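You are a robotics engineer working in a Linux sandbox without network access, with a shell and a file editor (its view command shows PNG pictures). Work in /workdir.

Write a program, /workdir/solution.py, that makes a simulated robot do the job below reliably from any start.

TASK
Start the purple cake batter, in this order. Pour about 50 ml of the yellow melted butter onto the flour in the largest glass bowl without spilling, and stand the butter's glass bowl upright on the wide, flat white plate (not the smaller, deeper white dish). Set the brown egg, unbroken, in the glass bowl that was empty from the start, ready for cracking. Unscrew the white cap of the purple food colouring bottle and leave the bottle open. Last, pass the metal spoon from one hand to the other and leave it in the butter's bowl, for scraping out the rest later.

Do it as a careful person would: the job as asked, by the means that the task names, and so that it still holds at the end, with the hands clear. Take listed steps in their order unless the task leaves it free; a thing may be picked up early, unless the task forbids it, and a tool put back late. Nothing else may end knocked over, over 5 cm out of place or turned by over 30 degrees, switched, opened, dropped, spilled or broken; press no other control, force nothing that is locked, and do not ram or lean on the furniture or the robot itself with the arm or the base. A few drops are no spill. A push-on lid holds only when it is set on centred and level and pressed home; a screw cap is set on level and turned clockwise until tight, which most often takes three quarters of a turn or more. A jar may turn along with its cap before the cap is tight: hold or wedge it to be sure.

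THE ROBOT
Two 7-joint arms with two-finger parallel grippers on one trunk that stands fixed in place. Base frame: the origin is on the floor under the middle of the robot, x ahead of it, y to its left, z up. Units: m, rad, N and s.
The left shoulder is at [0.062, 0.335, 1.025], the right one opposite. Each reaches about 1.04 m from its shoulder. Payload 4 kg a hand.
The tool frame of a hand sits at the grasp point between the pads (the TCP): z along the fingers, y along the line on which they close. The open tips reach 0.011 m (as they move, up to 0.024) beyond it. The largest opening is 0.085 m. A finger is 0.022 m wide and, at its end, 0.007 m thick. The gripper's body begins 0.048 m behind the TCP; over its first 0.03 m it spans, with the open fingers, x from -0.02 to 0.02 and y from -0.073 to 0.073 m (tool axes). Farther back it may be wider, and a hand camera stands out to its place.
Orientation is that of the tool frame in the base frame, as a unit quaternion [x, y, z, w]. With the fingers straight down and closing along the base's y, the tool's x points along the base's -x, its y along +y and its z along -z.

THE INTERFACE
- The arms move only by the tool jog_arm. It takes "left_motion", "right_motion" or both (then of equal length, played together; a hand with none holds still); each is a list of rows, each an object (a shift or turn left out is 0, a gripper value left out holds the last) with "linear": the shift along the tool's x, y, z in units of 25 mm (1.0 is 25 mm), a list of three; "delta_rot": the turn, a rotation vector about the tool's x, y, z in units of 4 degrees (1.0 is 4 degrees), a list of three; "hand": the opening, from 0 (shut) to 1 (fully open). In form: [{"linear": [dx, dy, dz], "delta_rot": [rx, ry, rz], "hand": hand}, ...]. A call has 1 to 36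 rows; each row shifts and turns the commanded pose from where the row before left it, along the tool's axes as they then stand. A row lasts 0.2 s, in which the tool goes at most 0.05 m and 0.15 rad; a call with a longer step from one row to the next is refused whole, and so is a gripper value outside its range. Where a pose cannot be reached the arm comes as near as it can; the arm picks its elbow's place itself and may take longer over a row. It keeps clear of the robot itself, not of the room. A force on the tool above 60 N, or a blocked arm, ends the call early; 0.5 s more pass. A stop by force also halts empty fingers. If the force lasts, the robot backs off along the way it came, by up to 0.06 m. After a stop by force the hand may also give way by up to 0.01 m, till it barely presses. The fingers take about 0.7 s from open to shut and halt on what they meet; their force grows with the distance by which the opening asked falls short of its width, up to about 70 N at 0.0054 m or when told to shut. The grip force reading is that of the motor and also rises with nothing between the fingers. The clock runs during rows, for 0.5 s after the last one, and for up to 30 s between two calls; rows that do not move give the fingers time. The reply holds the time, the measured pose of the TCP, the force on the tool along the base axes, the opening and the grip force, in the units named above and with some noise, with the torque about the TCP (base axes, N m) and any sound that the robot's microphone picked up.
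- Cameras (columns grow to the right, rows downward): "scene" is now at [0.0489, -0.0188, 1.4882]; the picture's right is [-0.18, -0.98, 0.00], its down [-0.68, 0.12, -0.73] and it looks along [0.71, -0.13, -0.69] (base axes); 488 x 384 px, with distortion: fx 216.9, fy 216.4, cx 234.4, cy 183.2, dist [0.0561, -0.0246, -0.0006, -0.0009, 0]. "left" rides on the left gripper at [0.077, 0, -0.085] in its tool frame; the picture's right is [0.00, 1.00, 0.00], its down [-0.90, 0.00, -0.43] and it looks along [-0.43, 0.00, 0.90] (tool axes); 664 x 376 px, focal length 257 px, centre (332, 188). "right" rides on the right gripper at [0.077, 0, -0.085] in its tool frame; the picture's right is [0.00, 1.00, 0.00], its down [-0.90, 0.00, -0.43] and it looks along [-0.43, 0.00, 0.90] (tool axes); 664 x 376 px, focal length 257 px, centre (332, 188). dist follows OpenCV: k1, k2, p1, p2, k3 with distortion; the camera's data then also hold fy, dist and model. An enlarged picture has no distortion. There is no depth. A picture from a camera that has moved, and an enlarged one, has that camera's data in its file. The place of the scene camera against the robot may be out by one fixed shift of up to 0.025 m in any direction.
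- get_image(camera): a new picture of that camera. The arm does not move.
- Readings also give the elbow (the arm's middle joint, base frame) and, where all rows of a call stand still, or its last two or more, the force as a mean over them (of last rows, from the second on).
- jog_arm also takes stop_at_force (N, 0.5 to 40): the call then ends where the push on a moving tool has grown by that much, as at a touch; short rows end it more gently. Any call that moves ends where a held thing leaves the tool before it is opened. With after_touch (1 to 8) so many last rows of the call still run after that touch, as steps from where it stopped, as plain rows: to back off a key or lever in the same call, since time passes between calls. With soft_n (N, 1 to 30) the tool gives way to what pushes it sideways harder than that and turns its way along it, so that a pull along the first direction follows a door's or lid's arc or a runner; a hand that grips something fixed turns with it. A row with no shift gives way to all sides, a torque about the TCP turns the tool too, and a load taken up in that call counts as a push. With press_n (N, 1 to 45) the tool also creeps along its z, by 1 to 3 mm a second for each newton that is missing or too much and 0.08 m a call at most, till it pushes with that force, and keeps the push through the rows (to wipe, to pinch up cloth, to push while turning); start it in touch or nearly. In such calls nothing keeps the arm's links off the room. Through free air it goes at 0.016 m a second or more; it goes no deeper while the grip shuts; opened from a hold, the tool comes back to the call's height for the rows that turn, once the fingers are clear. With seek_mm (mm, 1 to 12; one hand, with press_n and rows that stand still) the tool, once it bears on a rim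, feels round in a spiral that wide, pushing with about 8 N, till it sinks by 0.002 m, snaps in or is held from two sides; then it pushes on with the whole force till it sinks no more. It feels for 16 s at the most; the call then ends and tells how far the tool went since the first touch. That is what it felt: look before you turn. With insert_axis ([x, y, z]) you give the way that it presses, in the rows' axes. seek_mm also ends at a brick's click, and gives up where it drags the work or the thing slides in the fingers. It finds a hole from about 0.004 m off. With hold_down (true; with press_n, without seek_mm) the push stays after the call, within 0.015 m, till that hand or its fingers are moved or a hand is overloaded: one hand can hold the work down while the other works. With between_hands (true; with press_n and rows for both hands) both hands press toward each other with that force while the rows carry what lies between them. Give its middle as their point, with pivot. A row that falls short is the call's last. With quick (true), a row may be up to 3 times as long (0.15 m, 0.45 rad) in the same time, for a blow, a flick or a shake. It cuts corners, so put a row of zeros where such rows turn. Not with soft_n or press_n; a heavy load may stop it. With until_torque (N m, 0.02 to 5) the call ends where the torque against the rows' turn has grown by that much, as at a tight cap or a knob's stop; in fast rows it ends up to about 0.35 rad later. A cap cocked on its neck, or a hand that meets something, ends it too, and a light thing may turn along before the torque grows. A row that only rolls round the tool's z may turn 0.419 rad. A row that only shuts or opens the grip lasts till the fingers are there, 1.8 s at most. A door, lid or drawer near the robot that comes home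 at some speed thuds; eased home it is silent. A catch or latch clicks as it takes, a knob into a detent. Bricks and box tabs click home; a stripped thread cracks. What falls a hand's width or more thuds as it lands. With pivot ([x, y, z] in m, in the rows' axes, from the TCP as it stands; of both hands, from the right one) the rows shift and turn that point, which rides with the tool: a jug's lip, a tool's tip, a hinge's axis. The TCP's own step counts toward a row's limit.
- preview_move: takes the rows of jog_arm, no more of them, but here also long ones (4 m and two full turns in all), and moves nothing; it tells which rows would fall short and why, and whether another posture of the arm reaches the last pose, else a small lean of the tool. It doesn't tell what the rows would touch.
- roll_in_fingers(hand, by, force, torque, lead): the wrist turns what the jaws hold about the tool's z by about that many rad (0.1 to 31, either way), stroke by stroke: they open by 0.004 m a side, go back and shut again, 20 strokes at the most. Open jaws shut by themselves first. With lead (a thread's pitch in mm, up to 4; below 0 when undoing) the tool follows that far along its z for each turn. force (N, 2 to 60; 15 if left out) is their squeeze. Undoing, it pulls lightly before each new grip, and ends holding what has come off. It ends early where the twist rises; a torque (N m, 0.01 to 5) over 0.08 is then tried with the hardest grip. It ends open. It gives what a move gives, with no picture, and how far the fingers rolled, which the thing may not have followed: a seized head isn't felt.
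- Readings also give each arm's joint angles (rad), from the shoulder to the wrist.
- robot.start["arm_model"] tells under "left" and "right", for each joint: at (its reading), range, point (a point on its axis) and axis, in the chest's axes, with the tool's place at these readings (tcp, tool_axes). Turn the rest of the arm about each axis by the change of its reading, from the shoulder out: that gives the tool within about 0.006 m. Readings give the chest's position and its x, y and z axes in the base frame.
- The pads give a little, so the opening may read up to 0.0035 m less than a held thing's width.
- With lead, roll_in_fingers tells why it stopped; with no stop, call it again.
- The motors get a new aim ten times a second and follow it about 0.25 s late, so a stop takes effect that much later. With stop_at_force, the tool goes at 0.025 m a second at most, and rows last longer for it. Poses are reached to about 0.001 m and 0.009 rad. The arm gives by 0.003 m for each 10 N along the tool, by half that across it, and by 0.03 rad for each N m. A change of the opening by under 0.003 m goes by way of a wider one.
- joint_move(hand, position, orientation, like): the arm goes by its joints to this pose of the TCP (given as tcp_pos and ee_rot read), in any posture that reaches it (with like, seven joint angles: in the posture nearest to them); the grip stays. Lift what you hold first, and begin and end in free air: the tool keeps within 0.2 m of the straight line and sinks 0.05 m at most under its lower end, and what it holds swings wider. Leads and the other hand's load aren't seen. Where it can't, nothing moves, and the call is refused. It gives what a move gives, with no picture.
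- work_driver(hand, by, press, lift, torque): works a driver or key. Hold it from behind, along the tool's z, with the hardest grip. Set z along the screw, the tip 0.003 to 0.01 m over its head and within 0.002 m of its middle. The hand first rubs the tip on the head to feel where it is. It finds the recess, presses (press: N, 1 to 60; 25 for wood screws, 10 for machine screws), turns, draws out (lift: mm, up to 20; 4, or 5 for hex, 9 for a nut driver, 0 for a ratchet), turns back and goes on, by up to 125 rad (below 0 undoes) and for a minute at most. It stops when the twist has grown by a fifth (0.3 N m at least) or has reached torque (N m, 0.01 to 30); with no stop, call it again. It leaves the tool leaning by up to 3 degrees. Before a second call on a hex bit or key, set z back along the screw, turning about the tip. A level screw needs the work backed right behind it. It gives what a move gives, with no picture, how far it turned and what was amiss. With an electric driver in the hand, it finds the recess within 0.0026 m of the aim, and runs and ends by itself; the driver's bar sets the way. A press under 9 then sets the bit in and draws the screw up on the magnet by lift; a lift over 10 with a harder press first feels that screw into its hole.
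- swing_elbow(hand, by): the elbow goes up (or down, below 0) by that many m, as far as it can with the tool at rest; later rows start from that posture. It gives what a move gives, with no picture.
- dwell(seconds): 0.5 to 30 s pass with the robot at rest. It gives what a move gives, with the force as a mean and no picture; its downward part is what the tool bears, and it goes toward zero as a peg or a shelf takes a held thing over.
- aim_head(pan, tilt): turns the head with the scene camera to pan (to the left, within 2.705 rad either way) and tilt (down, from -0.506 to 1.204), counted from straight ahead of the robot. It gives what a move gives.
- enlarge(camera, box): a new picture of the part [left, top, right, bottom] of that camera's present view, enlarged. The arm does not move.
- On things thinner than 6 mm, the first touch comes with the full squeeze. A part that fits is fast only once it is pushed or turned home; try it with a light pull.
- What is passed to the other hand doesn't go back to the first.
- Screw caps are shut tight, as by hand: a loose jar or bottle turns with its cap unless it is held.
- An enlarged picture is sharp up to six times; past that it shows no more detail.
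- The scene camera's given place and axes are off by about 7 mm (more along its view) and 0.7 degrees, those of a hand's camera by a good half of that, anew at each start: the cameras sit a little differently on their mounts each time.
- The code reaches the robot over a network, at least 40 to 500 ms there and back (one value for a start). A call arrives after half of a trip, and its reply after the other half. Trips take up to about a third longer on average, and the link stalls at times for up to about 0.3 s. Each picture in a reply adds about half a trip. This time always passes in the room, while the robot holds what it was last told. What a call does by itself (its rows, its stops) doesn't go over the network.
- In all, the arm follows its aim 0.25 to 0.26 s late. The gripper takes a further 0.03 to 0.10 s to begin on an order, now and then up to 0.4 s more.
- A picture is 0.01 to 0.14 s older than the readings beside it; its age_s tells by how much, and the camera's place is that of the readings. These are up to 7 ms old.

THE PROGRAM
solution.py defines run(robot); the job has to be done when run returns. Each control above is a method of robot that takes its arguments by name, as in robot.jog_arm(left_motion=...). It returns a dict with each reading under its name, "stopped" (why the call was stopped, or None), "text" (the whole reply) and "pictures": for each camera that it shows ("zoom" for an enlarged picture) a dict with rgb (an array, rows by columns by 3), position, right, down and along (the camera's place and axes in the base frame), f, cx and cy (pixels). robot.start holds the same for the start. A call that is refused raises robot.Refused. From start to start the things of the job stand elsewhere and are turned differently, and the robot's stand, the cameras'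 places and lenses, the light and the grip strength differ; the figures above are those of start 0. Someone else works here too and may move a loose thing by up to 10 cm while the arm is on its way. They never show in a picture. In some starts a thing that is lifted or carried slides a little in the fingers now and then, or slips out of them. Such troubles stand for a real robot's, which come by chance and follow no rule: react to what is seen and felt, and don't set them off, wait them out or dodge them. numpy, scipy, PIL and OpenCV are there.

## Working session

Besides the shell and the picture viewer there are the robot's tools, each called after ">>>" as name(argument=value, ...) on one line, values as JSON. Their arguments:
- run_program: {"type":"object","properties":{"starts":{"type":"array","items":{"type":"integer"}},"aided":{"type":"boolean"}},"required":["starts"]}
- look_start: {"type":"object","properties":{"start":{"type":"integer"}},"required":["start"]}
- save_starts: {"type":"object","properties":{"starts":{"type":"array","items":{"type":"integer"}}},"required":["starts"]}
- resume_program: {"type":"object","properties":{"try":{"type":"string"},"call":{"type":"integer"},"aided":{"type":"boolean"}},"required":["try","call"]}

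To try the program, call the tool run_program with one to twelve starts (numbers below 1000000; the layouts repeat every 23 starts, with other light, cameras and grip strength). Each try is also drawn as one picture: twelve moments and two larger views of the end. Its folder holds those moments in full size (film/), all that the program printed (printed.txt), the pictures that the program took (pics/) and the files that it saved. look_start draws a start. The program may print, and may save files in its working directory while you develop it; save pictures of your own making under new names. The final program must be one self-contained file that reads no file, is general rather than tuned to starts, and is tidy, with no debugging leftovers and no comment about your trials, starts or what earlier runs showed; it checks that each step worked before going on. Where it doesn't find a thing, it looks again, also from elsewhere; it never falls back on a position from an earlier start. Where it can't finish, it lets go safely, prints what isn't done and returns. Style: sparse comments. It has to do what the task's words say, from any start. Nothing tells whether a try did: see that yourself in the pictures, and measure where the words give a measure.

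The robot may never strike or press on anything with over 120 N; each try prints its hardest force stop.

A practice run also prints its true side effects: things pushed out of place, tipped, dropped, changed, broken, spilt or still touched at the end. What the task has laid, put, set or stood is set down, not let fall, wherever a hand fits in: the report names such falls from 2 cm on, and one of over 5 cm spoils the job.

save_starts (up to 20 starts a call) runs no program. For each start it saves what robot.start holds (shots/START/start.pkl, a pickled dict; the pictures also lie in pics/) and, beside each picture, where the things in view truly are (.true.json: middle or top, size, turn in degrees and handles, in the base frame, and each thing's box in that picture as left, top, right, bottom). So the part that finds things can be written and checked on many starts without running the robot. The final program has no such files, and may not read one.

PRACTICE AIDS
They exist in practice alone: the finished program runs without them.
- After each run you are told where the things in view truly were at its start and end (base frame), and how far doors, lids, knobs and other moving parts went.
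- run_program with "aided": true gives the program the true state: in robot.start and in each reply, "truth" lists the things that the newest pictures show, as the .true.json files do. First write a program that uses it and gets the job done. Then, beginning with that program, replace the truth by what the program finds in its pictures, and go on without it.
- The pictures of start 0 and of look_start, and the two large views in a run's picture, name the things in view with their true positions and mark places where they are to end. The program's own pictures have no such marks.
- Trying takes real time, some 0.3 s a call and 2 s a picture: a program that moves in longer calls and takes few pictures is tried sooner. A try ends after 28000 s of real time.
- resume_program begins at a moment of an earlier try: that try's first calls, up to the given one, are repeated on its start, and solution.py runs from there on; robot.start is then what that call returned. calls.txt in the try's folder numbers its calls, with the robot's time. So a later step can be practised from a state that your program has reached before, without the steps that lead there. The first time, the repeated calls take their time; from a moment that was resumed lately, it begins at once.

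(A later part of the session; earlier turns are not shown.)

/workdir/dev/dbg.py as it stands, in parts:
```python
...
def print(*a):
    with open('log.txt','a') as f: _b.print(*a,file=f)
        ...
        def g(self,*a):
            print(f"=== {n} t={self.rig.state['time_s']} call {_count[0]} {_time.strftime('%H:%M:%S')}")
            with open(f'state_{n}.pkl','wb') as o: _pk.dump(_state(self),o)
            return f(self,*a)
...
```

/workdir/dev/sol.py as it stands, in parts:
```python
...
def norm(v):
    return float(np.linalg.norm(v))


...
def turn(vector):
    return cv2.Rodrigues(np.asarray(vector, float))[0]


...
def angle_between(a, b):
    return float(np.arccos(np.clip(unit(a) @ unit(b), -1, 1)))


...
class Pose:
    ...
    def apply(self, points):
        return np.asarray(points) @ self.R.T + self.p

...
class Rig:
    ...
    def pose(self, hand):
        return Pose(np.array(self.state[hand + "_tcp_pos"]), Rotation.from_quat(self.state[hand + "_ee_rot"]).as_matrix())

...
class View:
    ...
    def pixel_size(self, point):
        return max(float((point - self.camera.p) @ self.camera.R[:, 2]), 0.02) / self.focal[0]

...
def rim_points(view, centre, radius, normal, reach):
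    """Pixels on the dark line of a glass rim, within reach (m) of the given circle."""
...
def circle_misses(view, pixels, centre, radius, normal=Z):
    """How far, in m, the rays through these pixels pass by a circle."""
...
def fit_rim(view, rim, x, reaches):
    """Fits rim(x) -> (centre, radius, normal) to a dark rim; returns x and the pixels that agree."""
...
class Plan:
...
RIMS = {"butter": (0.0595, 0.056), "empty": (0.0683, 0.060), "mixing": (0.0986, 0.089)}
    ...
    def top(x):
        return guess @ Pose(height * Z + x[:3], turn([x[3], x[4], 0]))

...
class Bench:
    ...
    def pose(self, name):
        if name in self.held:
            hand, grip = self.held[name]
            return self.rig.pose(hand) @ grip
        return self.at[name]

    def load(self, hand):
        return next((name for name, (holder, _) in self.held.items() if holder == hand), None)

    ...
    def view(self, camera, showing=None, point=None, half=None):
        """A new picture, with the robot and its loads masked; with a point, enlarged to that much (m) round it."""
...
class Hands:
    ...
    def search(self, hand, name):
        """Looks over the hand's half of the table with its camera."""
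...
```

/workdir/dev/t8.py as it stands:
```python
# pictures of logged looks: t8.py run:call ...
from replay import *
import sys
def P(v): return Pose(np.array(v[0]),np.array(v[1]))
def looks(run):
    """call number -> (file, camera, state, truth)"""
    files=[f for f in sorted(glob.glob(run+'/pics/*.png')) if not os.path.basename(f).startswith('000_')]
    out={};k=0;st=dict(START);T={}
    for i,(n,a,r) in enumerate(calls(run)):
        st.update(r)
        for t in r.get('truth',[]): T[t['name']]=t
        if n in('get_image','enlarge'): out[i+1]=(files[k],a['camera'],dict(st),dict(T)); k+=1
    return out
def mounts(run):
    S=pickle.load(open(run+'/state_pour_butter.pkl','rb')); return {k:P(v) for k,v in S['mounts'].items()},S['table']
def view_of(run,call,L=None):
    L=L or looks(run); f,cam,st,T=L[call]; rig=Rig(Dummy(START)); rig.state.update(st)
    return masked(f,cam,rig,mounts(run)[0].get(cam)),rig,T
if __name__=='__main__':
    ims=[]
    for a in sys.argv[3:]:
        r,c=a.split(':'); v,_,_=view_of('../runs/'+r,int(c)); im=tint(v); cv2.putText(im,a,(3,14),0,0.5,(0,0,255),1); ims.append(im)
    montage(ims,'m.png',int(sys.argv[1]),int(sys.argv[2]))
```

```bash
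cd /workdir/dev; cat src/e_bench.py; cat dbg.py; cat t13.py; cat sumup.sh
```

```text
# ---------------------------------------------------------------- keeping track of the things

class Bench:
    """Where the things are, and how to look for them."""

    def __init__(self, rig):
        self.rig = rig
        self.table = TABLE_HEIGHT
        self.mounts = {}
        self.at = {}
        self.held = {}
        self.shown_by = {}
        self.capped = True
        self.clutter = np.zeros((0, 4))
        self.edge = None
        self.overview = None

    def pose(self, name):
        if name in self.held:
            hand, grip = self.held[name]
            return self.rig.pose(hand) @ grip
        return self.at[name]

    def load(self, hand):
        return next((name for name, (holder, _) in self.held.items() if holder == hand), None)

    def pick_up(self, hand, name):
        self.held[name] = (hand, self.rig.pose(hand).inverse() @ self.pose(name))
        self.at.pop(name, None)

    def put_down(self, name):
        self.at[name] = self.pose(name)
        del self.held[name]

    def solids(self, but=()):
        return [self.pose(name).place(SOLIDS[name]) for name in {*self.at, *self.held} if name not in but]

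    def arm(self, hand):
        rig = self.rig
        return np.vstack([rig.pose(hand).place(hand_spheres(rig.opening(hand))), rig.chain[hand].links(rig.joints(hand))])

    def stands_in(self, point, name, radius):
        return name in self.at and norm((point[:2] - self.at[name].p[:2])) < radius

    def floor_at(self, point):
        if self.stands_in(point, "plate", 0.06):
            return self.table + PLATE_FLOOR
        return self.table

    def view(self, camera, showing=None, point=None, half=None):
        """A new picture, with the robot and its loads masked; with a point, enlarged to that much (m) round it."""
        loads = [self.pose(name).place(SOLIDS[name]) for name in self.held if name != showing]
        hiding = np.vstack([self.arm(hand) for hand in HANDS] + loads)
        mount = self.mounts.get(camera)
        if camera == "scene" and point is not None and self.overview is not None:
            whole = self.overview
            whole.mount = mount or whole.mount
        else:
            whole = View(self.rig.call("get_image", camera=camera)["pictures"][camera], mount, camera, hiding)
        if camera == "scene":
            self.overview = whole
        if point is None:
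            return whole
        reach = np.minimum(half / whole.pixel_size(point) * whole.size / whole.size[1], whole.size / 2)
        middle = np.clip(whole.project(point), reach, whole.size - reach)
        box = np.concatenate([middle - reach, middle + reach]).round().astype(int).tolist()
        return View(self.rig.call("enlarge", camera=camera, box=box)["pictures"]["zoom"], mount, camera, hiding)

    def scan(self):
        """The whole worktop, enlarged in three parts."""
        return [self.view("scene", point=np.array([0.55, y, self.table + 0.02]), half=0.27) for y in (0.33, 0, -0.33)]

    def sight(self, name, view, near):
        """(score, pose) of a thing in one picture."""
        if name in self.held:
            if name == "spoon":
                return match_spoon(view, self.pose(name), self.rig.pose(self.held[name][0]), (0.024, 0.024, 0.6))
            return match_bowl(view, self.pose(name))
        if name in RIMS:
            return find_bowl(view, name, self.floor_at, near)
        if name == "egg":
            return find_egg(view, self.floor_at, near)
        if name == "bottle":
            return find_bottle(view, self.table, near, self.capped)
        return {"plate": find_plate, "spoon": find_spoon}[name](view, self.table, near)

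    def note(self, name, views, near=None):
        """Takes a thing's pose from the picture that shows it best; tells whether any did."""
        sights = [(self.sight(name, view, near), view) for view in views]
        found = best_of([(*sight, view) for sight, view in sights if sight], 0)
        if not found:
            return False
        _, pose, self.shown_by[name] = found
        if name in self.held:
            hand = self.held[name][0]
            self.held[name] = (hand, self.rig.pose(hand).inverse() @ pose)
        else:
            self.at[name] = pose
        return True

    def locate(self, name, *cameras):
        """Looks for a thing round its last known place, with one camera after the other."""
        if name not in self.at and name not in self.held:
            return False
        near = self.pose(name).p
        half = 0.13 if name in self.held else 0.2
        return any(self.note(name, [self.view(camera, name, near if camera == "scene" else None, half)], near)
                   for camera in cameras)

    def map_table(self, views):
        """The table's outline, and the other things on it as low obstacles."""
        cell = 8
        bare = seen = 0
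        for view in views:
            known = View(view.picture, view.mount, view.name, np.vstack([view.spheres, *self.solids()]) + [0, 0, 0, 0.006])
            plan = Plan(known, self.table + 0.01, WORKTOP[0], (0.48, 0.8))
            wood = (plan.read(view.plain) < 0.55) & (np.abs(plan.read(view.red)) < 0.08)
            bare, seen = np.maximum(bare, wood * plan.seen), np.maximum(seen, plan.seen)
        bare, seen = (ndimage.uniform_filter(share.astype(float), cell)[::cell, ::cell] for share in (bare, seen))
        points = plan.points[::cell, ::cell]
        self.edge = hull(points[ndimage.binary_opening(bare > 0.9, iterations=2)][:, :2])
        taken = points[seen - bare > 0.3]
        taken = taken[distance_outside(taken[:, :2], self.edge) < -0.01]
        self.clutter = np.column_stack([taken + 0.022 * Z, np.full(len(taken), 0.012)])


# ---------------------------------------------------------------- finding a way

def shortfall(room, wanted):
    return max(0.0, 1 - room / wanted) ** 2


class Planner:
    """Chooses among poses and ways by the room that they leave, to the things and in the joints."""
    SWING_COST = 2.5

    def __init__(self, rig, bench):
        self.rig, self.bench = rig, bench
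        self.chance = np.random.default_rng(0)
        self.scatter = 0.0

    def rate(self, hand, q, poses, but=()):
        """How awkward a path is (inf where it cannot be done), and the joint angles at its end."""
        bench, chain = self.bench, self.rig.chain[hand]
        path = poses[:1] + (sample_path(poses, 0.015, 0.1) if len(poses) > 1 else [])
        track = chain.track(q, path[:-1:2] + path[-1:])
        margin = min(map(chain.margin, track)) if track else 0
        if margin < 0.03:
            return np.inf, q
        tool, load = hand_spheres(self.rig.opening(hand)), bench.load(hand)
        hands = np.vstack([pose.place(tool) for pose in path])
        carried = [(pose @ bench.held[load][1]).place(SOLIDS[load]) for pose in path if load]
        moving = np.vstack([hands, *carried, *map(chain.links, track[::3])])
        low = moving[moving[:, 2] - moving[:, 3] < bench.table + 0.14]
        gaps = [clearance(low, solid) for solid in bench.solids([*but, load])]
        to_robot = clearance(hands, TRUNK)
        if OTHER[hand] not in but:
            to_robot = min(to_robot, clearance(moving, bench.arm(OTHER[hand])))
        if min(gaps, default=1) < 0.001 or to_robot < 0.001 or np.min(hands[:, 2] - hands[:, 3]) < bench.table - 0.004:
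            return np.inf, q
        cost = 6 * sum(shortfall(gap, 0.025) for gap in gaps) + 3 * shortfall(to_robot, 0.035)
        cost += min(shortfall(clearance(low, bench.clutter), 0.02), 2.5)
        cost += 5 * shortfall(margin, 0.4) + 0.7 * shortfall(min(abs(q[5]) for q in track), 0.35)
        return cost, track[-1]

    def own_cost(self, hand, poses, but=()):
        """The cost of a path from the posture that suits it best, and that posture."""
        rated = [(self.rate(hand, q, poses, but)[0], q) for q in self.rig.chain[hand].postures(poses[0])]
        return min(rated, key=lambda r: r[0], default=(np.inf, None))

    def routes(self, hand, goal):
        start = self.rig.pose(hand)
        yield (0.5 if start.p[2] < min(goal.p[2], self.bench.table + 0.16) - 0.01 else 0.0), [goal]
        for extra, rise, round_about in ((0.05, 0, False), (0.15, 0.035, False), (0.3, 0.08, False), (0.4, 0.03, True),
                                         (0.5, 0.14, False), (0.7, 0.12, True)):
            height = max(start.p[2], goal.p[2]) + rise
            up, over = self.aloft(hand, start, height), self.aloft(hand, goal, height)
            middle = (up.p + over.p) / 2
            if not round_about:
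                yield extra, [up, over, goal]
            elif self.bench.load(hand) != "butter":
                yield extra, [up, Pose(middle, downward(self.rig.away(hand, middle), 0.2)), over, goal]

    def aloft(self, hand, pose, height):
        """The pose raised to at least that height, and drawn in if the arm needs it."""
        chain = self.rig.chain[hand]
        reach = max(0.7, norm(chain.span(pose)))
        pose = pose.raised_to(max(pose.p[2], height))
        for _ in range(20):
            if norm(chain.span(pose)) > reach:
                pose = pose.shifted(-0.01 * heading(bearing(chain.span(pose))))
        return pose

    def choose(self, hand, options, but=()):
        """Of (preference, poses) options the best one: its poses, and a route to them or a posture to swing into."""
        rig = self.rig
        best, least = None, np.inf
        options = [(preference + self.scatter * self.chance.random(), poses) for preference, poses in options]
        rated = []
        for preference, poses in sorted(options, key=lambda o: o[0]):
            if len(rated) > 3 and preference > sorted(r[0] for r in rated)[3]:
                break
            own, posture = self.own_cost(hand, poses, but)
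            rated.append((preference + own, preference, poses, posture))
        for bound, preference, poses, posture in sorted(rated, key=lambda r: r[0]):
            if bound + 0.3 >= least:
                break
            if not self.bench.load(hand) and bound + self.SWING_COST < least:
                best, least = (poses, None, posture), bound + self.SWING_COST
            for extra, route in self.routes(hand, poses[0]):
                if bound + extra >= least:
                    continue
                way, q = self.rate(hand, rig.joints(hand), [rig.pose(hand), *route])
                total = preference + extra + way + (self.rate(hand, q, poses, but)[0] if way < least else 0)
                if total < least:
                    best, least = (poses, route, None), total
        print("PLAN", hand, len(options), len(rated), round(least, 2), best and ("swing" if best[1] is None else len(best[1])))  # DEBUG
        if best is None:
            raise Trouble(f"the {hand} hand finds no way")
        return best

    def go(self, hand, options, but=()):
        """Brings the hand to the first pose of the best option; returns that option's poses."""
        rig = self.rig
        poses, route, posture = self.choose(hand, options, but)
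        if route is None:
            height = self.bench.table + 0.25
            rig.move(hand, self.aloft(hand, rig.pose(hand), height))
            rig.swing(hand, self.aloft(hand, poses[0], height), posture)
            route = poses[:1]
        pace = {None: {}, "butter": dict(speed=0.11, spin=0.4, ease=3)}.get(self.bench.load(hand), dict(speed=0.14, ease=2))
        rig.move(hand, *route, **pace)
        return poses

    def park(self, hand):
        """Takes the hand out of the scene camera's view of the things; a load keeps its tilt."""
        side, tool, table = SIDE[hand], self.rig.pose(hand), self.bench.table
        if self.bench.load(hand):
            rests = [(abs(swing), Pose(np.array([0.42, 0.55 * side, table + 0.2]), turn(swing * Z) @ tool.R))
                     for swing in (0, -0.6, 0.6, -1.2, 1.2)]
        else:
            rests = [(0, Pose(np.array([0.3, 0.55 * side, table + 0.35]), downward(0.3 * side, 0.3)))]
        shift, twist = tool.gap(rests[0][1])
        if shift > 0.02 or twist > 0.1:
            self.go(hand, [(cost, [rest]) for cost, rest in rests])
import builtins as _b, pickle as _pk, traceback as _tb
def print(*a):
    with open('log.txt','a') as f: _b.print(*a,file=f)
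np.set_printoptions(precision=4, suppress=True, linewidth=200)
def truth(rig, name):
    for t in rig.state.get('truth', []):
        if t['name'] == name: return t
def show(rig, hand, tag=''):
    s=rig.state
    print(f"[{tag}] t={s['time_s']} {hand} p={s[hand+'_tcp_pos']} q={s[hand+'_joint angles']} F={s[hand+'_contact_force']} T={s[hand+'_torque']} open={s[hand+'_opening']} gf={s[hand+'_grip_force']} stop={s.get('stopped')}")
def extra(reply):
    return [l for l in reply['text'].split('\n') if not l.startswith(('left joints','right joints','left_','right_','time_s','chest','head pan'))]
def hop(rig, hand, goal):
    qs=rig.chain[hand].postures(goal)
    q=max(qs,key=rig.chain[hand].margin)
    rig.swing(hand,goal,q)
    show(rig,hand,'hop')
def snap(rig,cam): return View(rig.call('get_image',camera=cam)['pictures'][cam],rig.mount[cam])
def zoom_at(rig,cam,view,p,half):
    u,v=view.project(np.array(p)); W,H=view.size; r=half/view.pixel_size(np.array(p))
    return View(rig.call('enlarge',camera=cam,box=[int(max(0,u-r*W/H)),int(max(0,v-r)),int(min(W,u+r*W/H)),int(min(H,v+r))])['pictures']['zoom'],rig.mount[cam])
def tr(rig,*names):
    for t in rig.state.get('truth',[]):
        if t['name'] in names: print('    truth',{k:v for k,v in t.items() if k!='size'})
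import time as _time
_call=Rig.call
def _timed(self,name,**a):
    t=_time.time(); s=self.state['time_s']; r=_call(self,name,**a)
    with open('wall.txt','a') as f: f.write(f"{_time.strftime('%H:%M:%S')} {name} sim {self.state['time_s']-s:.1f} wall {_time.time()-t:.1f}\n")
    with open('calls.pkl','ab') as f: _pk.dump((name,a,{k:v for k,v in r.items() if k!='pictures'}),f)
    return r
Rig.call=_timed
_N={'butter':'glass butter bowl','empty':'spare glass bowl','mixing':'large glass mixing bowl','plate':'side plate','egg':'egg','bottle':'food colouring bottle','spoon':'spoon','cap':'bottle cap'}
_MID={'butter':0.0285,'empty':0.03,'mixing':0.045,'plate':0.01,'egg':0.0015,'bottle':0.048,'spoon':0.009}
_note=Bench.note
def _noted(self,name,views,near=None):
    t=_time.time(); ok=_note(self,name,views,near); T=truth(self.rig,_N[name])
    s=f"  t={self.rig.state['time_s']} pic{_count[0]} note {name} {views[0].name} {ok}"
    if ok:
        P=self.pose(name); c=P.apply(_MID[name]*Z); s+=f" at {c} yaw {np.degrees(bearing(P.R[:,0])):.0f} tilt {np.degrees(angle_between(P.R[:,2],Z)):.1f}"
        if T: s+=f" ERR {np.round(1000*(c-T['centre']),1)}"
    if T: s+=f" true {T['centre']} yaw {T['yaw']} tilt {T['tilt']}"
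    print(s); return ok
Bench.note=_noted
_count=[0]
_call2=Rig.call
def _logged(self,name,**a):
    r=_call2(self,name,**a); _count[0]+=1
    if name=='jog_arm':
        h='left' if 'left_motion' in a else 'right'; rows=a[h+'_motion']
        if 'hand' in rows[0] or r['stopped'] or 'stop_at_force' in a: show(self,h,f"{_count[0]} {'grip' if 'hand' in rows[0] else 'jog'}")
        odd=[l for l in extra(r) if l and not l.startswith('stopped in row')]
        if odd: print('   text',_count[0],odd)
    return r
Rig.call=_logged
for _n in ('survey','pour_butter','stand_bowl','set_egg','open_bottle','lay_cap','pass_spoon','leave_spoon','recover','give_up'):
    def _wrap(f,n):
        def g(self,*a):
            print(f"=== {n} t={self.rig.state['time_s']} call {_count[0]} {_time.strftime('%H:%M:%S')}")
            with open(f'state_{n}.pkl','wb') as o: _pk.dump(_state(self),o)
            return f(self,*a)
        return g
    setattr(Job,_n,_wrap(getattr(Job,_n),_n))
def _state(job):
    b=job.bench; P=lambda p:(p.p.tolist(),p.R.tolist())
    return dict(call=_count[0],table=float(b.table),mounts={k:P(v) for k,v in b.mounts.items()},at={k:P(v) for k,v in b.at.items()},held={k:(v[0],P(v[1])) for k,v in b.held.items()},capped=b.capped,
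        clutter=b.clutter.round(3).tolist(),edge=None if b.edge is None else b.edge.tolist(),asked=job.rig.asked,
        job={k:(v.tolist() if isinstance(v,np.ndarray) else v) for k,v in job.__dict__.items() if k not in('rig','bench','planner')})
def run(robot):
    try: Job(robot).do()
    except Exception: print(_tb.format_exc()); raise
from t8 import *
import re
ims=[]
for run in sys.argv[1:]:
    run='../runs/'+run; L=looks(run); S=pickle.load(open(run+'/state_stand_bowl.pkl','rb')); grip=P(S['held']['butter'][1]); step=''
    for l in open(run+'/log.txt'):
        if l.startswith('==='): step=l.split()[1]
        m=re.search(r'pic(\d+) note butter right True',l)
        if m and step=='stand_bowl':
            v,rig,T=view_of(run,int(m.group(1)),L); g=rig.pose('right')@grip; r=match_bowl(v,g)
            R,H=RIMS['butter']; top=lambda p:p.apply(H*Z)
            print(run[8:],r[0],'rim shift',np.round(1000*(top(r[1])-top(g)),1),'tilt %.1f'%np.degrees(angle_between(g.R[:,2],r[1].R[:,2])))
            s=2; im=canvas(v,s)
            for p in rim_points(v,top(g),R,g.R[:,2],0.005): cv2.circle(im,tuple(((p+0.5)*s-0.5).round().astype(int).tolist()),2,(0,0,255),-1)
            for pose,c in ((g,(0,255,0)),(r[1],(255,0,0))):
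                for p in v.project(circle(top(pose),R,pose.R[:,2],240)): cv2.circle(im,tuple(((p+0.5)*s-0.5).round().astype(int).tolist()),1,c,-1)
            ims.append(im[:,100:900]); break
montage(ims[:2],'m.png',2,800)
for d in "$@"; do echo "${d#runs/}: $(grep -E '^(FIRST|BUTTER)' $d/log.txt | awk '{printf "%.0f ",$2}') | $(grep -E '^TOUCH' $d/log.txt | awk '{printf "%.1f ",$3*1000}') | egg $(grep -E 'grip\].* left .*open=0.04[0-3].* gf=[0-9.]+' $d/log.txt | sed -E 's/.*gf=([0-9.]+).*/\1/' | awk '$1>1{printf "%s ",$1}')| $(grep -E '^(Trying|Not done|All done|The |   text)' $d/log.txt | cut -c1-110| tr '\n' ';') | unseen: $(grep -E 'note .* False' $d/log.txt | awk '{printf "%s/%s ",$4,$5}') | big: $(grep -E '^TAKE' $d/log.txt | awk '$5>0.006{printf "%s@%s:%s ",$2,$3,$5}') $(grep -E '^PUT' $d/log.txt | awk '$3>0.01{printf "put %s:%.3f ",$2,$3}')"; done
```

```bash
cd /workdir/dev; cat t8.py; cat > t14.py <<'EOF'
from t8 import *
import re,glob
R,H=RIMS['butter']; top=lambda p:p.apply(H*Z)
def cands(view,guess):
    def tp(x): return guess @ Pose(H * Z + x[:3], turn([x[3], x[4], 0]))
    out=[]
    px=rim_points(view,top(guess),R,guess.R[:,2],0.002)
    tol=max(0.0009, 0.7 * view.pixel_size(top(guess)))
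    out.append((int(np.sum(np.abs(circle_misses(view,px,top(guess),R,guess.R[:,2]))<tol)) if len(px) else 0,guess))
    for reaches in ((0.002,0.002),(0.005, 0.003, 0.002), (0.02, 0.012, 0.006, 0.003, 0.002)):
        x, pixels = fit_rim(view, lambda x: (tp(x).p, R, tp(x).R[:, 2]), np.zeros(5), reaches)
        out.append((len(pixels), tp(x) @ Pose(-H * Z, np.eye(3))))
    return out
for run in sorted(glob.glob('../runs/01[02]_*')):
    L=looks(run); S=pickle.load(open(run+'/state_stand_bowl.pkl','rb')); hand=S['held']['butter'][0]; grip=P(S['held']['butter'][1]); step=''; n=0
    for l in open(run+'/log.txt'):
        if l.startswith('==='): step=l.split()[1]
        m=re.search(r'pic(\d+) note butter (left|right) True',l)
        if m and step=='stand_bowl':
            v,rig,T=view_of(run,int(m.group(1)),L); g=rig.pose(hand)@grip
            print(run[8:].ljust(18),' | '.join('%3d %4.1fmm %3.1f°'%(s,1000*norm(top(p)-top(g)),np.degrees(angle_between(g.R[:,2],p.R[:,2]))) for s,p in cands(v,g)))
            break
EOF
python3 t14.py
```

```text
# pictures of logged looks: t8.py run:call ...
from replay import *
import sys
def P(v): return Pose(np.array(v[0]),np.array(v[1]))
def looks(run):
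    """call number -> (file, camera, state, truth)"""
    files=[f for f in sorted(glob.glob(run+'/pics/*.png')) if not os.path.basename(f).startswith('000_')]
    out={};k=0;st=dict(START);T={}
    for i,(n,a,r) in enumerate(calls(run)):
        st.update(r)
        for t in r.get('truth',[]): T[t['name']]=t
        if n in('get_image','enlarge'): out[i+1]=(files[k],a['camera'],dict(st),dict(T)); k+=1
    return out
def mounts(run):
    S=pickle.load(open(run+'/state_pour_butter.pkl','rb')); return {k:P(v) for k,v in S['mounts'].items()},S['table']
def view_of(run,call,L=None):
    L=L or looks(run); f,cam,st,T=L[call]; rig=Rig(Dummy(START)); rig.state.update(st)
    return masked(f,cam,rig,mounts(run)[0].get(cam)),rig,T
if __name__=='__main__':
    ims=[]
    for a in sys.argv[3:]:
        r,c=a.split(':'); v,_,_=view_of('../runs/'+r,int(c)); im=tint(v); cv2.putText(im,a,(3,14),0,0.5,(0,0,255),1); ims.append(im)
    montage(ims,'m.png',int(sys.argv[1]),int(sys.argv[2]))
010_start1          65  0.0mm 0.0° |  66  1.0mm 0.5° |  65  0.6mm 0.5° |  64  7.2mm 3.1°
010_start10         71  0.0mm 0.0° |  72  3.3mm 1.8° |  72  3.3mm 1.8° |  72  3.3mm 1.8°
010_start11         72  0.0mm 0.0° |  73  1.9mm 0.5° |  73  1.9mm 0.5° |  73  1.9mm 0.5°
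010_start2          72  0.0mm 0.0° |  73  1.5mm 0.7° |  73  1.5mm 0.7° |  73  1.5mm 0.8°
010_start23         74  0.0mm 0.0° |  75  0.5mm 0.3° |  75  0.5mm 0.3° |  75  0.6mm 0.3°
010_start26         30  0.0mm 0.0° |  65  0.7mm 2.4° |  68  0.6mm 2.6° |  64  1.7mm 2.4°
010_start4          48  0.0mm 0.0° |  58  0.6mm 2.0° |  61  0.9mm 1.9° |  62  1.8mm 1.5°
010_start5          68  0.0mm 0.0° |  66  0.9mm 1.3° |  65  5.1mm 2.9° |  64 14.6mm 6.3°
010_start6          52  0.0mm 0.0° |  58  6.0mm 2.4° |  57  5.8mm 2.3° |  57  5.6mm 2.2°
010_start7          72  0.0mm 0.0° |  72  0.4mm 0.5° |  72  0.4mm 0.5° |  72  0.4mm 0.5°
010_start8          50  0.0mm 0.0° |  57  5.1mm 3.2° |  58  1.2mm 2.5° |  58  1.2mm 2.5°
010_start9          49  0.0mm 0.0° |  57  1.0mm 2.4° |  57  0.8mm 2.3° |   0 118.9mm 31.7°
012_start115010     73  0.0mm 0.0° |  73  2.6mm 2.0° |  73  2.7mm 2.0° |  73  2.6mm 2.0°
012_start1153       65  0.0mm 0.0° |  68  0.8mm 0.7° |  69  0.8mm 0.7° |  69  0.8mm 0.7°
012_start230011     26  0.0mm 0.0° |  74  2.1mm 0.4° |  74  2.1mm 0.4° |  74  2.1mm 0.4°
012_start23008      49  0.0mm 0.0° |  62  1.2mm 2.8° |  63  1.3mm 2.6° |  62  1.2mm 2.5°
012_start2304       45  0.0mm 0.0° |  60  3.2mm 1.9° |  60  2.9mm 1.8° |  62  1.5mm 1.9°
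012_start460        72  0.0mm 0.0° |  73  1.0mm 0.6° |  73  1.0mm 0.6° |  73  1.0mm 0.6°
012_start46009      56  0.0mm 0.0° |  60  2.8mm 1.7° |  60  2.6mm 1.7° |  63  8.5mm 4.4°
012_start4605       68  0.0mm 0.0° |  66  1.1mm 1.4° |  66  3.8mm 2.3° |  66  3.9mm 2.4°
012_start6906       62  0.0mm 0.0° |  64  2.1mm 1.4° |  63  1.3mm 1.0° |  63  1.5mm 1.0°
012_start691        67  0.0mm 0.0° |  68  0.3mm 0.4° |  68  0.3mm 0.2° |  69  0.5mm 0.2°
012_start9207       77  0.0mm 0.0° |  77  0.4mm 0.1° |  77  0.5mm 0.1° |  77  0.5mm 0.1°
012_start922        69  0.0mm 0.0° |  73  1.0mm 0.8° |  71  1.0mm 0.8° |  72  1.0mm 0.8°
```

```bash
cd /workdir/dev; ls; ls -t e*.py | head -3; for f in $(ls -t e*.py | grep -E '^e[0-9]' | head -3); do echo "--- $f"; cut -c1-220 $f | head -40; done
```

```text
build.py
clutter1.pkl
clutter10.pkl
clutter2.pkl
clutter5.pkl
clutter8.pkl
dbg.py
e0.py
e1.py
e2.py
e3.py
e4.py
e5.py
e6.py
e7.py
errs.py
m.png
m1.png
m1.txt
m2.png
m2.txt
mock.py
mont.py
o1.txt
o2.txt
replay.py
sol.py
src
src_v1
sumup.sh
t1.py
t10.py
t11.py
t12.py
t13.py
t14.py
t2.py
t3.py
t4.py
t5.py
t6.py
t7.py
t8.py
t9.py
truth.py
vis.py
e0.py
e7.py
errs.py
--- e0.py
--- e7.py
def run(robot):
    rig=Rig.__new__(Rig); rig.robot=robot; rig.state=dict(robot.start); rig.asked={}
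    for w in (0.0393,0.0388,0.0383,0.0378,0.0373,0.0368,0.036,0.035):
        rig.grip('left',w); r=rig.call('dwell',seconds=1.5)
        print(w,rig.opening('left'),rig.squeeze('left'),extra(r),truth(rig,'egg'))
        rig.call('get_image',camera='left')
--- e6.py
_left=Job.butter_left
def _weighed(self,hand):
    ml=_left(self,hand)
    T={t['name']:t for t in self.rig.robot.start['truth']}
    if WEIGH(T): print('WEIGHT',ml,[self.rig.call('dwell',seconds=30)[hand+'_mean force'][2] for _ in range(3)])
    return ml
Job.butter_left=_weighed
WEIGH=lambda T: T['egg']['centre'][0] in (0.562,0.551)
```

```bash
cd /workdir; grep -nE "^(===|Trying|TAKE|PUT|TOUCH|   text)" runs/012_start691/log.txt | cut -c1-200 | tail -50
```

```text
1:=== survey t=0.0 call 0 00:21:11
19:=== pour_butter t=72.5 call 24 00:25:55
24:TAKE butter 0.12 True 0.0002 0.0
26:TAKE butter 0.06 True 0.0003 0.0
29:TAKE butter 0 True 0.0001 0.0
42:=== stand_bowl t=154.2 call 52 00:34:17
47:PUT butter 0.0030923786385721823 0.005036751963149571
50:TOUCH True -0.0004633467088518417 stopped in row 9 (right hand): the force on the tool changed by as much as was asked; the commanded pose now lies on the row's line, as far along as the tool got
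54:=== set_egg t=175.3 call 63 00:35:04
59:TAKE egg 0.12 True 0.0007 0.001
61:TAKE egg 0.06 True 0.0003 0.0
64:TAKE egg 0 True 0.0002 0.0
69:PUT egg 0.002123303138083601 4.3966995181878243e-16
72:TOUCH True 0.000500000000000056 stopped in row 9 (left hand): the force on the tool changed by as much as was asked; the commanded pose now lies on the row's line, as far along as the tool got
78:=== open_bottle t=216.4 call 85 00:36:14
84:TAKE bottle 0.1 True 0.0014 0.0
86:TAKE bottle 0.06 True 0.0005 0.0
89:TAKE bottle 0 True 0.0005 0.0
102:=== lay_cap t=288.6 call 115 00:38:20
104:PUT cap 0.0019855645677962007 0.0020000383344315176
107:TOUCH True -0.0005483836066180192 stopped in row 9 (left hand): the force on the tool changed by as much as was asked; the commanded pose now lies on the row's line, as far along as the tool got
113:=== pass_spoon t=314.9 call 126 00:39:06
118:TAKE spoon 0.12 True 0.0008 0.008
120:TAKE spoon 0.06 True 0.0005 0.003
123:TAKE spoon 0 True 0.0782 0.032
127:TAKE spoon 0.12 True 0.0005 0.019
129:TAKE spoon 0.06 True 0.0002 0.002
132:TAKE spoon 0 True 0.0001 0.0
139:Trying to pass the spoon: the spoon is not to be seen
140:=== recover t=354.3 call 149 00:40:03
143:=== pass_spoon t=360.9 call 152 00:40:09
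148:TAKE spoon 0.12 True 0.0005 0.013
150:TAKE spoon 0.06 True 0.0003 0.0
153:TAKE spoon 0 True 0.0002 0.001
161:TAKE spoon 0.1 True 0.0031 0.002
163:TAKE spoon 0.06 True 0.0002 0.002
166:TAKE spoon 0 True 0.0014 0.01
170:=== leave_spoon t=409.6 call 176 00:41:30
176:PUT spoon 0.0016046479998249453 0.011319308218968439
179:TOUCH True -0.003115711781294217 stopped in row 11 (right hand): the force on the tool changed by as much as was asked; the commanded pose now lies on the row's line, as far along as the tool got
```

```bash
cd /workdir; sed -n 113,185p runs/012_start691/log.txt | cut -c1-260; grep -l "_restore\|state_" dev/*.py; cat dev/mock.py | head -80
```

```text
=== pass_spoon t=314.9 call 126 00:39:06
[127 grip] t=317.6 left p=[0.3013, 0.5489, 1.2004] q=[0.11, -0.253, 0.714, 1.562, 0.075, 1.485, 0.316] F=[-0.3, -0.5, -0.2] T=[0.03, -0.01, -0.01] open=0.0348 gf=0.0 stop=None
  t=317.6 pic128 note spoon scene True at [ 0.421  -0.0926  0.8592] yaw -3 tilt 0.0
PLAN left 6 6 0.0 1
  t=323.5 pic130 note spoon left True at [ 0.4202 -0.0929  0.8592] yaw -2 tilt 0.0
TAKE spoon 0.12 True 0.0008 0.008
  t=326.3 pic132 note spoon left True at [ 0.4208 -0.0927  0.8592] yaw -2 tilt 0.0
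TAKE spoon 0.06 True 0.0005 0.003
[133 jog] t=330.4 left p=[0.4297, -0.0934, 0.8776] q=[0.714, 0.759, -0.246, 1.312, 0.182, 1.089, -0.939] F=[0.5, 0.2, 0.4] T=[0.0, 0.0, 0.0] open=0.0348 gf=0.0 stop=None
  t=330.4 pic134 note spoon left True at [ 0.4596 -0.1603  0.8592] yaw -4 tilt 0.0
TAKE spoon 0 True 0.0782 0.032
  t=333.4 pic136 note spoon left True at [ 0.4607 -0.1597  0.8592] yaw -4 tilt 0.0
PLAN left 6 6 0.0 1
  t=335.9 pic138 note spoon left True at [ 0.4602 -0.1597  0.8592] yaw -3 tilt 0.0
TAKE spoon 0.12 True 0.0005 0.019
  t=338.6 pic140 note spoon left True at [ 0.4599 -0.1596  0.8592] yaw -3 tilt 0.0
TAKE spoon 0.06 True 0.0002 0.002
[141 jog] t=342.8 left p=[0.4693, -0.1605, 0.878] q=[0.794, 0.941, -0.206, 0.927, 0.176, 1.286, -0.923] F=[0.7, 0.1, 0.2] T=[-0.01, -0.01, -0.01] open=0.0348 gf=0.1 stop=None
  t=342.8 pic142 note spoon left True at [ 0.4601 -0.1596  0.8592] yaw -3 tilt 0.0
TAKE spoon 0 True 0.0001 0.0
[143 grip] t=345.4 left p=[0.4694, -0.1605, 0.8781] q=[0.794, 0.939, -0.206, 0.929, 0.176, 1.285, -0.923] F=[-0.6, -0.6, 0.3] T=[0.01, -0.03, -0.02] open=0.0067 gf=67.7 stop=None
[145 grip] t=348.3 right p=[0.2982, -0.5496, 1.2006] q=[0.707, -0.485, 0.874, 1.567, 0.408, 1.581, -0.07] F=[-0.7, 0.2, -1.3] T=[0.03, 0.01, -0.03] open=0.0448 gf=0.0 stop=stopped in row 1 (left hand): the held thing left the tool; the commanded pose is now th
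PLAN left 24 4 0.69 3
[147 grip] t=354.3 right p=[0.2982, -0.5496, 1.2006] q=[0.707, -0.485, 0.874, 1.567, 0.408, 1.581, -0.07] F=[-0.2, 0.1, 0.5] T=[0.0, 0.0, 0.0] open=0.0448 gf=0.0 stop=None
  t=354.3 pic148 note spoon scene False
  t=354.3 pic149 note spoon scene False
Trying to pass the spoon: the spoon is not to be seen
=== recover t=354.3 call 149 00:40:03
[150 grip] t=357.3 left p=[0.4406, 0.0204, 0.951] q=[0.391, 0.405, -0.066, 1.777, -0.497, 0.834, -1.705] F=[0.3, -0.1, -0.1] T=[0.01, 0.03, 0.04] open=0.0249 gf=0.0 stop=None
[152 grip] t=360.9 right p=[0.2982, -0.5496, 1.2006] q=[0.707, -0.485, 0.874, 1.567, 0.408, 1.581, -0.07] F=[0.4, 0.3, -0.4] T=[0.0, -0.02, 0.0] open=0.0696 gf=0.0 stop=None
=== pass_spoon t=360.9 call 152 00:40:09
[153 grip] t=362.2 left p=[0.4405, 0.05, 1.0154] q=[0.347, 0.3, -0.035, 1.7, -0.459, 1.025, -1.731] F=[-0.3, 0.8, 0.0] T=[-0.02, 0.01, -0.01] open=0.035 gf=0.0 stop=None
  t=362.2 pic154 note spoon scene True at [ 0.453  -0.1566  0.8592] yaw -3 tilt 0.0
PLAN left 6 6 0.41 1
  t=367.0 pic156 note spoon left True at [ 0.4525 -0.1566  0.8592] yaw -2 tilt 0.0
TAKE spoon 0.12 True 0.0005 0.013
  t=369.7 pic158 note spoon left True at [ 0.4524 -0.1568  0.8592] yaw -2 tilt 0.0
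TAKE spoon 0.06 True 0.0003 0.0
[159 jog] t=373.8 left p=[0.4629, -0.1572, 0.877] q=[0.787, 0.927, -0.225, 0.962, 0.188, 1.269, -0.949] F=[0.7, -0.1, -0.7] T=[0.0, -0.02, 0.02] open=0.035 gf=0.0 stop=None
  t=373.8 pic160 note spoon left True at [ 0.4523 -0.1567  0.8592] yaw -2 tilt 0.0
TAKE spoon 0 True 0.0002 0.001
[161 grip] t=376.3 left p=[0.4629, -0.1574, 0.8775] q=[0.787, 0.927, -0.225, 0.962, 0.188, 1.269, -0.949] F=[0.2, 1.2, 0.0] T=[0.0, 0.01, 0.02] open=0.0069 gf=67.2 stop=None
[163 grip] t=379.6 right p=[0.2982, -0.5496, 1.2006] q=[0.705, -0.485, 0.874, 1.567, 0.408, 1.581, -0.07] F=[-0.2, 0.0, -0.5] T=[0.0, 0.01, 0.02] open=0.0448 gf=0.0 stop=None
PLAN left 24 4 1.24 3
[165 grip] t=385.6 right p=[0.2982, -0.5496, 1.2006] q=[0.705, -0.483, 0.874, 1.567, 0.407, 1.581, -0.07] F=[-0.4, -1.5, -0.6] T=[-0.03, 0.02, -0.01] open=0.0448 gf=0.0 stop=None
  t=385.6 pic166 note spoon scene True at [0.5201 0.0059 0.9363] yaw 90 tilt 23.3
PLAN right 2 2 0.38 1
  t=391.2 pic168 note spoon scene True at [0.5201 0.0035 0.9383] yaw 90 tilt 23.1
TAKE spoon 0.1 True 0.0031 0.002
  t=393.7 pic170 note spoon scene True at [0.5201 0.0036 0.9383] yaw 90 tilt 23.0
TAKE spoon 0.06 True 0.0002 0.002
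[171 jog] t=398.0 right p=[0.5207, -0.0675, 0.9617] q=[2.33, -1.332, 1.805, 1.838, -0.089, 0.571, 0.087] F=[-0.3, -0.8, -0.1] T=[0.0, -0.01, -0.01] open=0.0448 gf=0.0 stop=None
  t=398.0 pic172 note spoon scene True at [0.5201 0.0045 0.9378] yaw 90 tilt 22.5
TAKE spoon 0 True 0.0014 0.01
[173 grip] t=401.4 right p=[0.5212, -0.0677, 0.9612] q=[2.335, -1.316, 1.81, 1.836, -0.087, 0.572, 0.079] F=[0.7, -1.5, -1.0] T=[-0.56, 0.0, 0.01] open=0.0034 gf=63.8 stop=None
[174 grip] t=403.5 left p=[0.5207, 0.0223, 0.9524] q=[0.325, 0.548, -0.07, 1.524, -0.445, 0.953, -1.71] F=[0.8, -0.5, 0.1] T=[0.0, 0.01, 0.01] open=0.0347 gf=0.1 stop=None
PLAN left 1 1 0.08 1
=== leave_spoon t=409.6 call 176 00:41:30
  t=409.6 pic177 note spoon scene True at [0.521  0.009  0.9413] yaw 88 tilt 21.2
  t=409.6 pic178 note butter scene True at [ 0.4992 -0.4293  0.8857] yaw 0 tilt 0.0
PLAN right 13 13 0.19 3
  t=418.2 pic180 note spoon scene True at [ 0.4738 -0.4738  0.9851] yaw 59 tilt 30.0
  t=418.2 pic181 note butter right True at [ 0.4994 -0.4306  0.8857] yaw 0 tilt 0.0
PUT spoon 0.0016046479998249453 0.011319308218968439
[182 jog] t=423.6 right p=[0.4414, -0.5343, 0.9529] q=[1.407, -1.265, 1.817, 1.625, 0.08, 1.192, 0.091] F=[-0.3, 0.2, 0.0] T=[-0.04, 0.01, -0.01] open=0.0034 gf=64.6 stop=None
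[183 jog] t=426.7 right p=[0.442, -0.5345, 0.9379] q=[1.417, -1.297, 1.834, 1.618, 0.098, 1.19, 0.106] F=[-0.1, 1.0, 0.5] T=[0.08, -0.04, -0.02] open=0.0034 gf=64.5 stop=stopped in row 11 (right hand): the force on the tool changed by as much as was asked; the
TOUCH True -0.003115711781294217 stopped in row 11 (right hand): the force on the tool changed by as much as was asked; the commanded pose now lies on the row's line, as far along as the tool got
[184 grip] t=428.2 right p=[0.442, -0.5345, 0.9379] q=[1.415, -1.292, 1.833, 1.621, 0.099, 1.187, 0.106] F=[-1.4, 0.4, 0.0] T=[-0.02, 0.01, -0.01] open=0.0449 gf=0.0 stop=None
PLAN right 1 1 0.49 3
All done.
dev/dbg.py
dev/t13.py
dev/t14.py
dev/t7.py
dev/t8.py
# kinematic stand-in: checks the job's logic and the planner, with true poses instead of pictures
import sys,time,json,pickle,builtins
import sol
from sol import *
from replay import N
np.set_printoptions(precision=3,suppress=True,linewidth=200)
def layout(i):
    d={}
    for c in ['scene','left','right']:
        for t in json.load(open(f'/workdir/shots/{i}/pics/000_{c}.true.json'))['things']: d[t['name']]=t
    at={n:upright(d[N[n]]['centre'],0.85) for n in ('butter','empty','mixing','plate','bottle')}
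    at['egg']=egg_pose(d['egg']['centre'][:2],0.85); at['spoon']=upright(d['spoon']['centre'],0.85,deg(d['spoon']['yaw']))
    return at
class Robot:
    class Refused(Exception): pass
    def __init__(s,i):
        s.start=pickle.load(open(f'/workdir/shots/{i}/start.pkl','rb')); s.st={k:v for k,v in s.start.items() if k!='pictures'}
        r=Rig(s); s.chain=r.chain; s.q={h:r.joints(h) for h in HANDS}; s.P={h:r.pose(h) for h in HANDS}; s.t=0; s.swings=0; s.pics=0
    def reply(s,stopped=None):
        for h in HANDS:
            s.st[h+'_tcp_pos']=s.P[h].p; s.st[h+'_ee_rot']=Rotation.from_matrix(s.P[h].R).as_quat(); s.st[h+'_joint angles']=s.q[h]
        s.st['stopped']=stopped; s.st['time_s']=s.t; return dict(s.st)
    def jog_arm(s,stop_at_force=None,**m):
        (k,rows),=m.items(); h=k.split('_')[0]; assert 1<=len(rows)<=36
        s.t+=0.7
        for r in rows:
            s.t+=0.2
            if 'hand' in r:
                w=r['hand']*0.085; s.t+=0.6; holds=w==0 or abs(w-0.039)<1e-6
                s.st[h+'_opening']=({0:s.width}.get(w,0.0415) if holds else w); s.st[h+'_grip_force']=30 if holds else 0; continue
            d=Pose(np.array(r['linear'])*0.025,turn(np.array(r['delta_rot'])*deg(4))); assert norm(d.p)<=0.05 and norm(turn_of(d.R))<=0.15
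            q=s.chain[h].solve(s.P[h]@d,s.q[h])
            if q is None: return s.reply()
            s.q[h]=q; s.P[h]=s.P[h]@d
        return s.reply('touch' if stop_at_force in (2.5,) else None)
    def joint_move(s,hand,position,orientation,like):
        g=Pose(np.array(position),Rotation.from_quat(orientation).as_matrix()); qs=s.chain[hand].postures(g)
        if not qs: raise s.Refused('no way')
        s.q[hand]=min(qs,key=lambda q:norm(q-like)); s.P[hand]=g; s.t+=8; s.swings+=1; return s.reply()
    def dwell(s,seconds): s.t+=seconds; return s.reply()
    def aim_head(s,**k): return s.reply()
def trial(i,seed=None,verbose=False):
    log=[]
    sol.print=lambda *a: (log.append(' '.join(map(str,a))), verbose and builtins.print(*a))
    robot=Robot(i); at=layout(i); job=Job(robot); b=job.bench; rig=job.rig
    if seed is not None:
        rng=np.random.default_rng(seed)
        for n in rng.permutation(list(at)):
            for _ in range(50):
                p=at[n].shifted(rng.uniform(0,0.1 if n not in('mixing',) else 0.07)*heading(rng.uniform(0,6.3)))
                if n=='spoon': p=p.turned(rng.uniform(0,6.3)*Z)
                if p.p[0]>(0.4 if n=='plate' else 0.34) and all(clearance(p.place(SOLIDS[n]),o.place(SOLIDS[m]))>0.025 for m,o in at.items() if m!=n): at[n]=p;break
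    def survey():
        for h in HANDS: job.planner.park(h)
        for h in HANDS:
            for d,roll in ((0.3,0),(0.15,1.3),(0.19,-1.3)): job.aim(h,at_height(at['empty' if h=='left' else 'butter'].p,0.91),d,roll)
            job.planner.park(h)
        b.at=dict(at); b.clutter,b.edge=pickle.load(open('/workdir/dev/clutter1.pkl','rb')); b.edge=np.array([[0.3,-0.8],[1.1,-0.8],[1.1,0.8],[0.3,0.8]])
    job.survey=survey
    def locate(name,*c):
        robot.pics+=1; robot.width={'butter':0.0047,'bottle':0.032,'spoon':0.006}.get(name,0.02); return True
    b.locate=locate; b.view=lambda *a,**k:None
    ml=[80,80,32]; b.shown_by["butter"]=None; sol.gauge_butter=lambda v,bowl: ml.pop(0) if len(ml)>1 else ml[0]
    sol.whiteness=lambda *a:0; sol.match_spoon=lambda *a:True
    feel=rig.feel
    def feel2(hand,goal,force,speed=0.01):
        if force==2 and speed<0.02: feel(hand,goal.shifted(0.03*Z),force,speed); return True
        if force==5: robot.width=0.0235
        return feel(hand,goal,force,speed)
    rig.feel=feel2
    t=time.time(); job.do()
    plans=[l.split() for l in log if l.startswith('PLAN')]
    builtins.print(i,seed,f'sim {robot.t:.0f} cpu {time.time()-t:.0f} swings {robot.swings} looks {robot.pics}',' '.join(p[1][0]+p[4]+('S' if p[5]=='swing' else '') for p in plans[10:]),[l for l in log if l.startswith(('Try','Not','The'))],flush=True)
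if __name__=='__main__':
    for a in sys.argv[1:]:
        v=a.endswith('v'); a=a.rstrip('v').split(':'); trial(int(a[0]),int(a[1]) if len(a)>1 else None,v)
```

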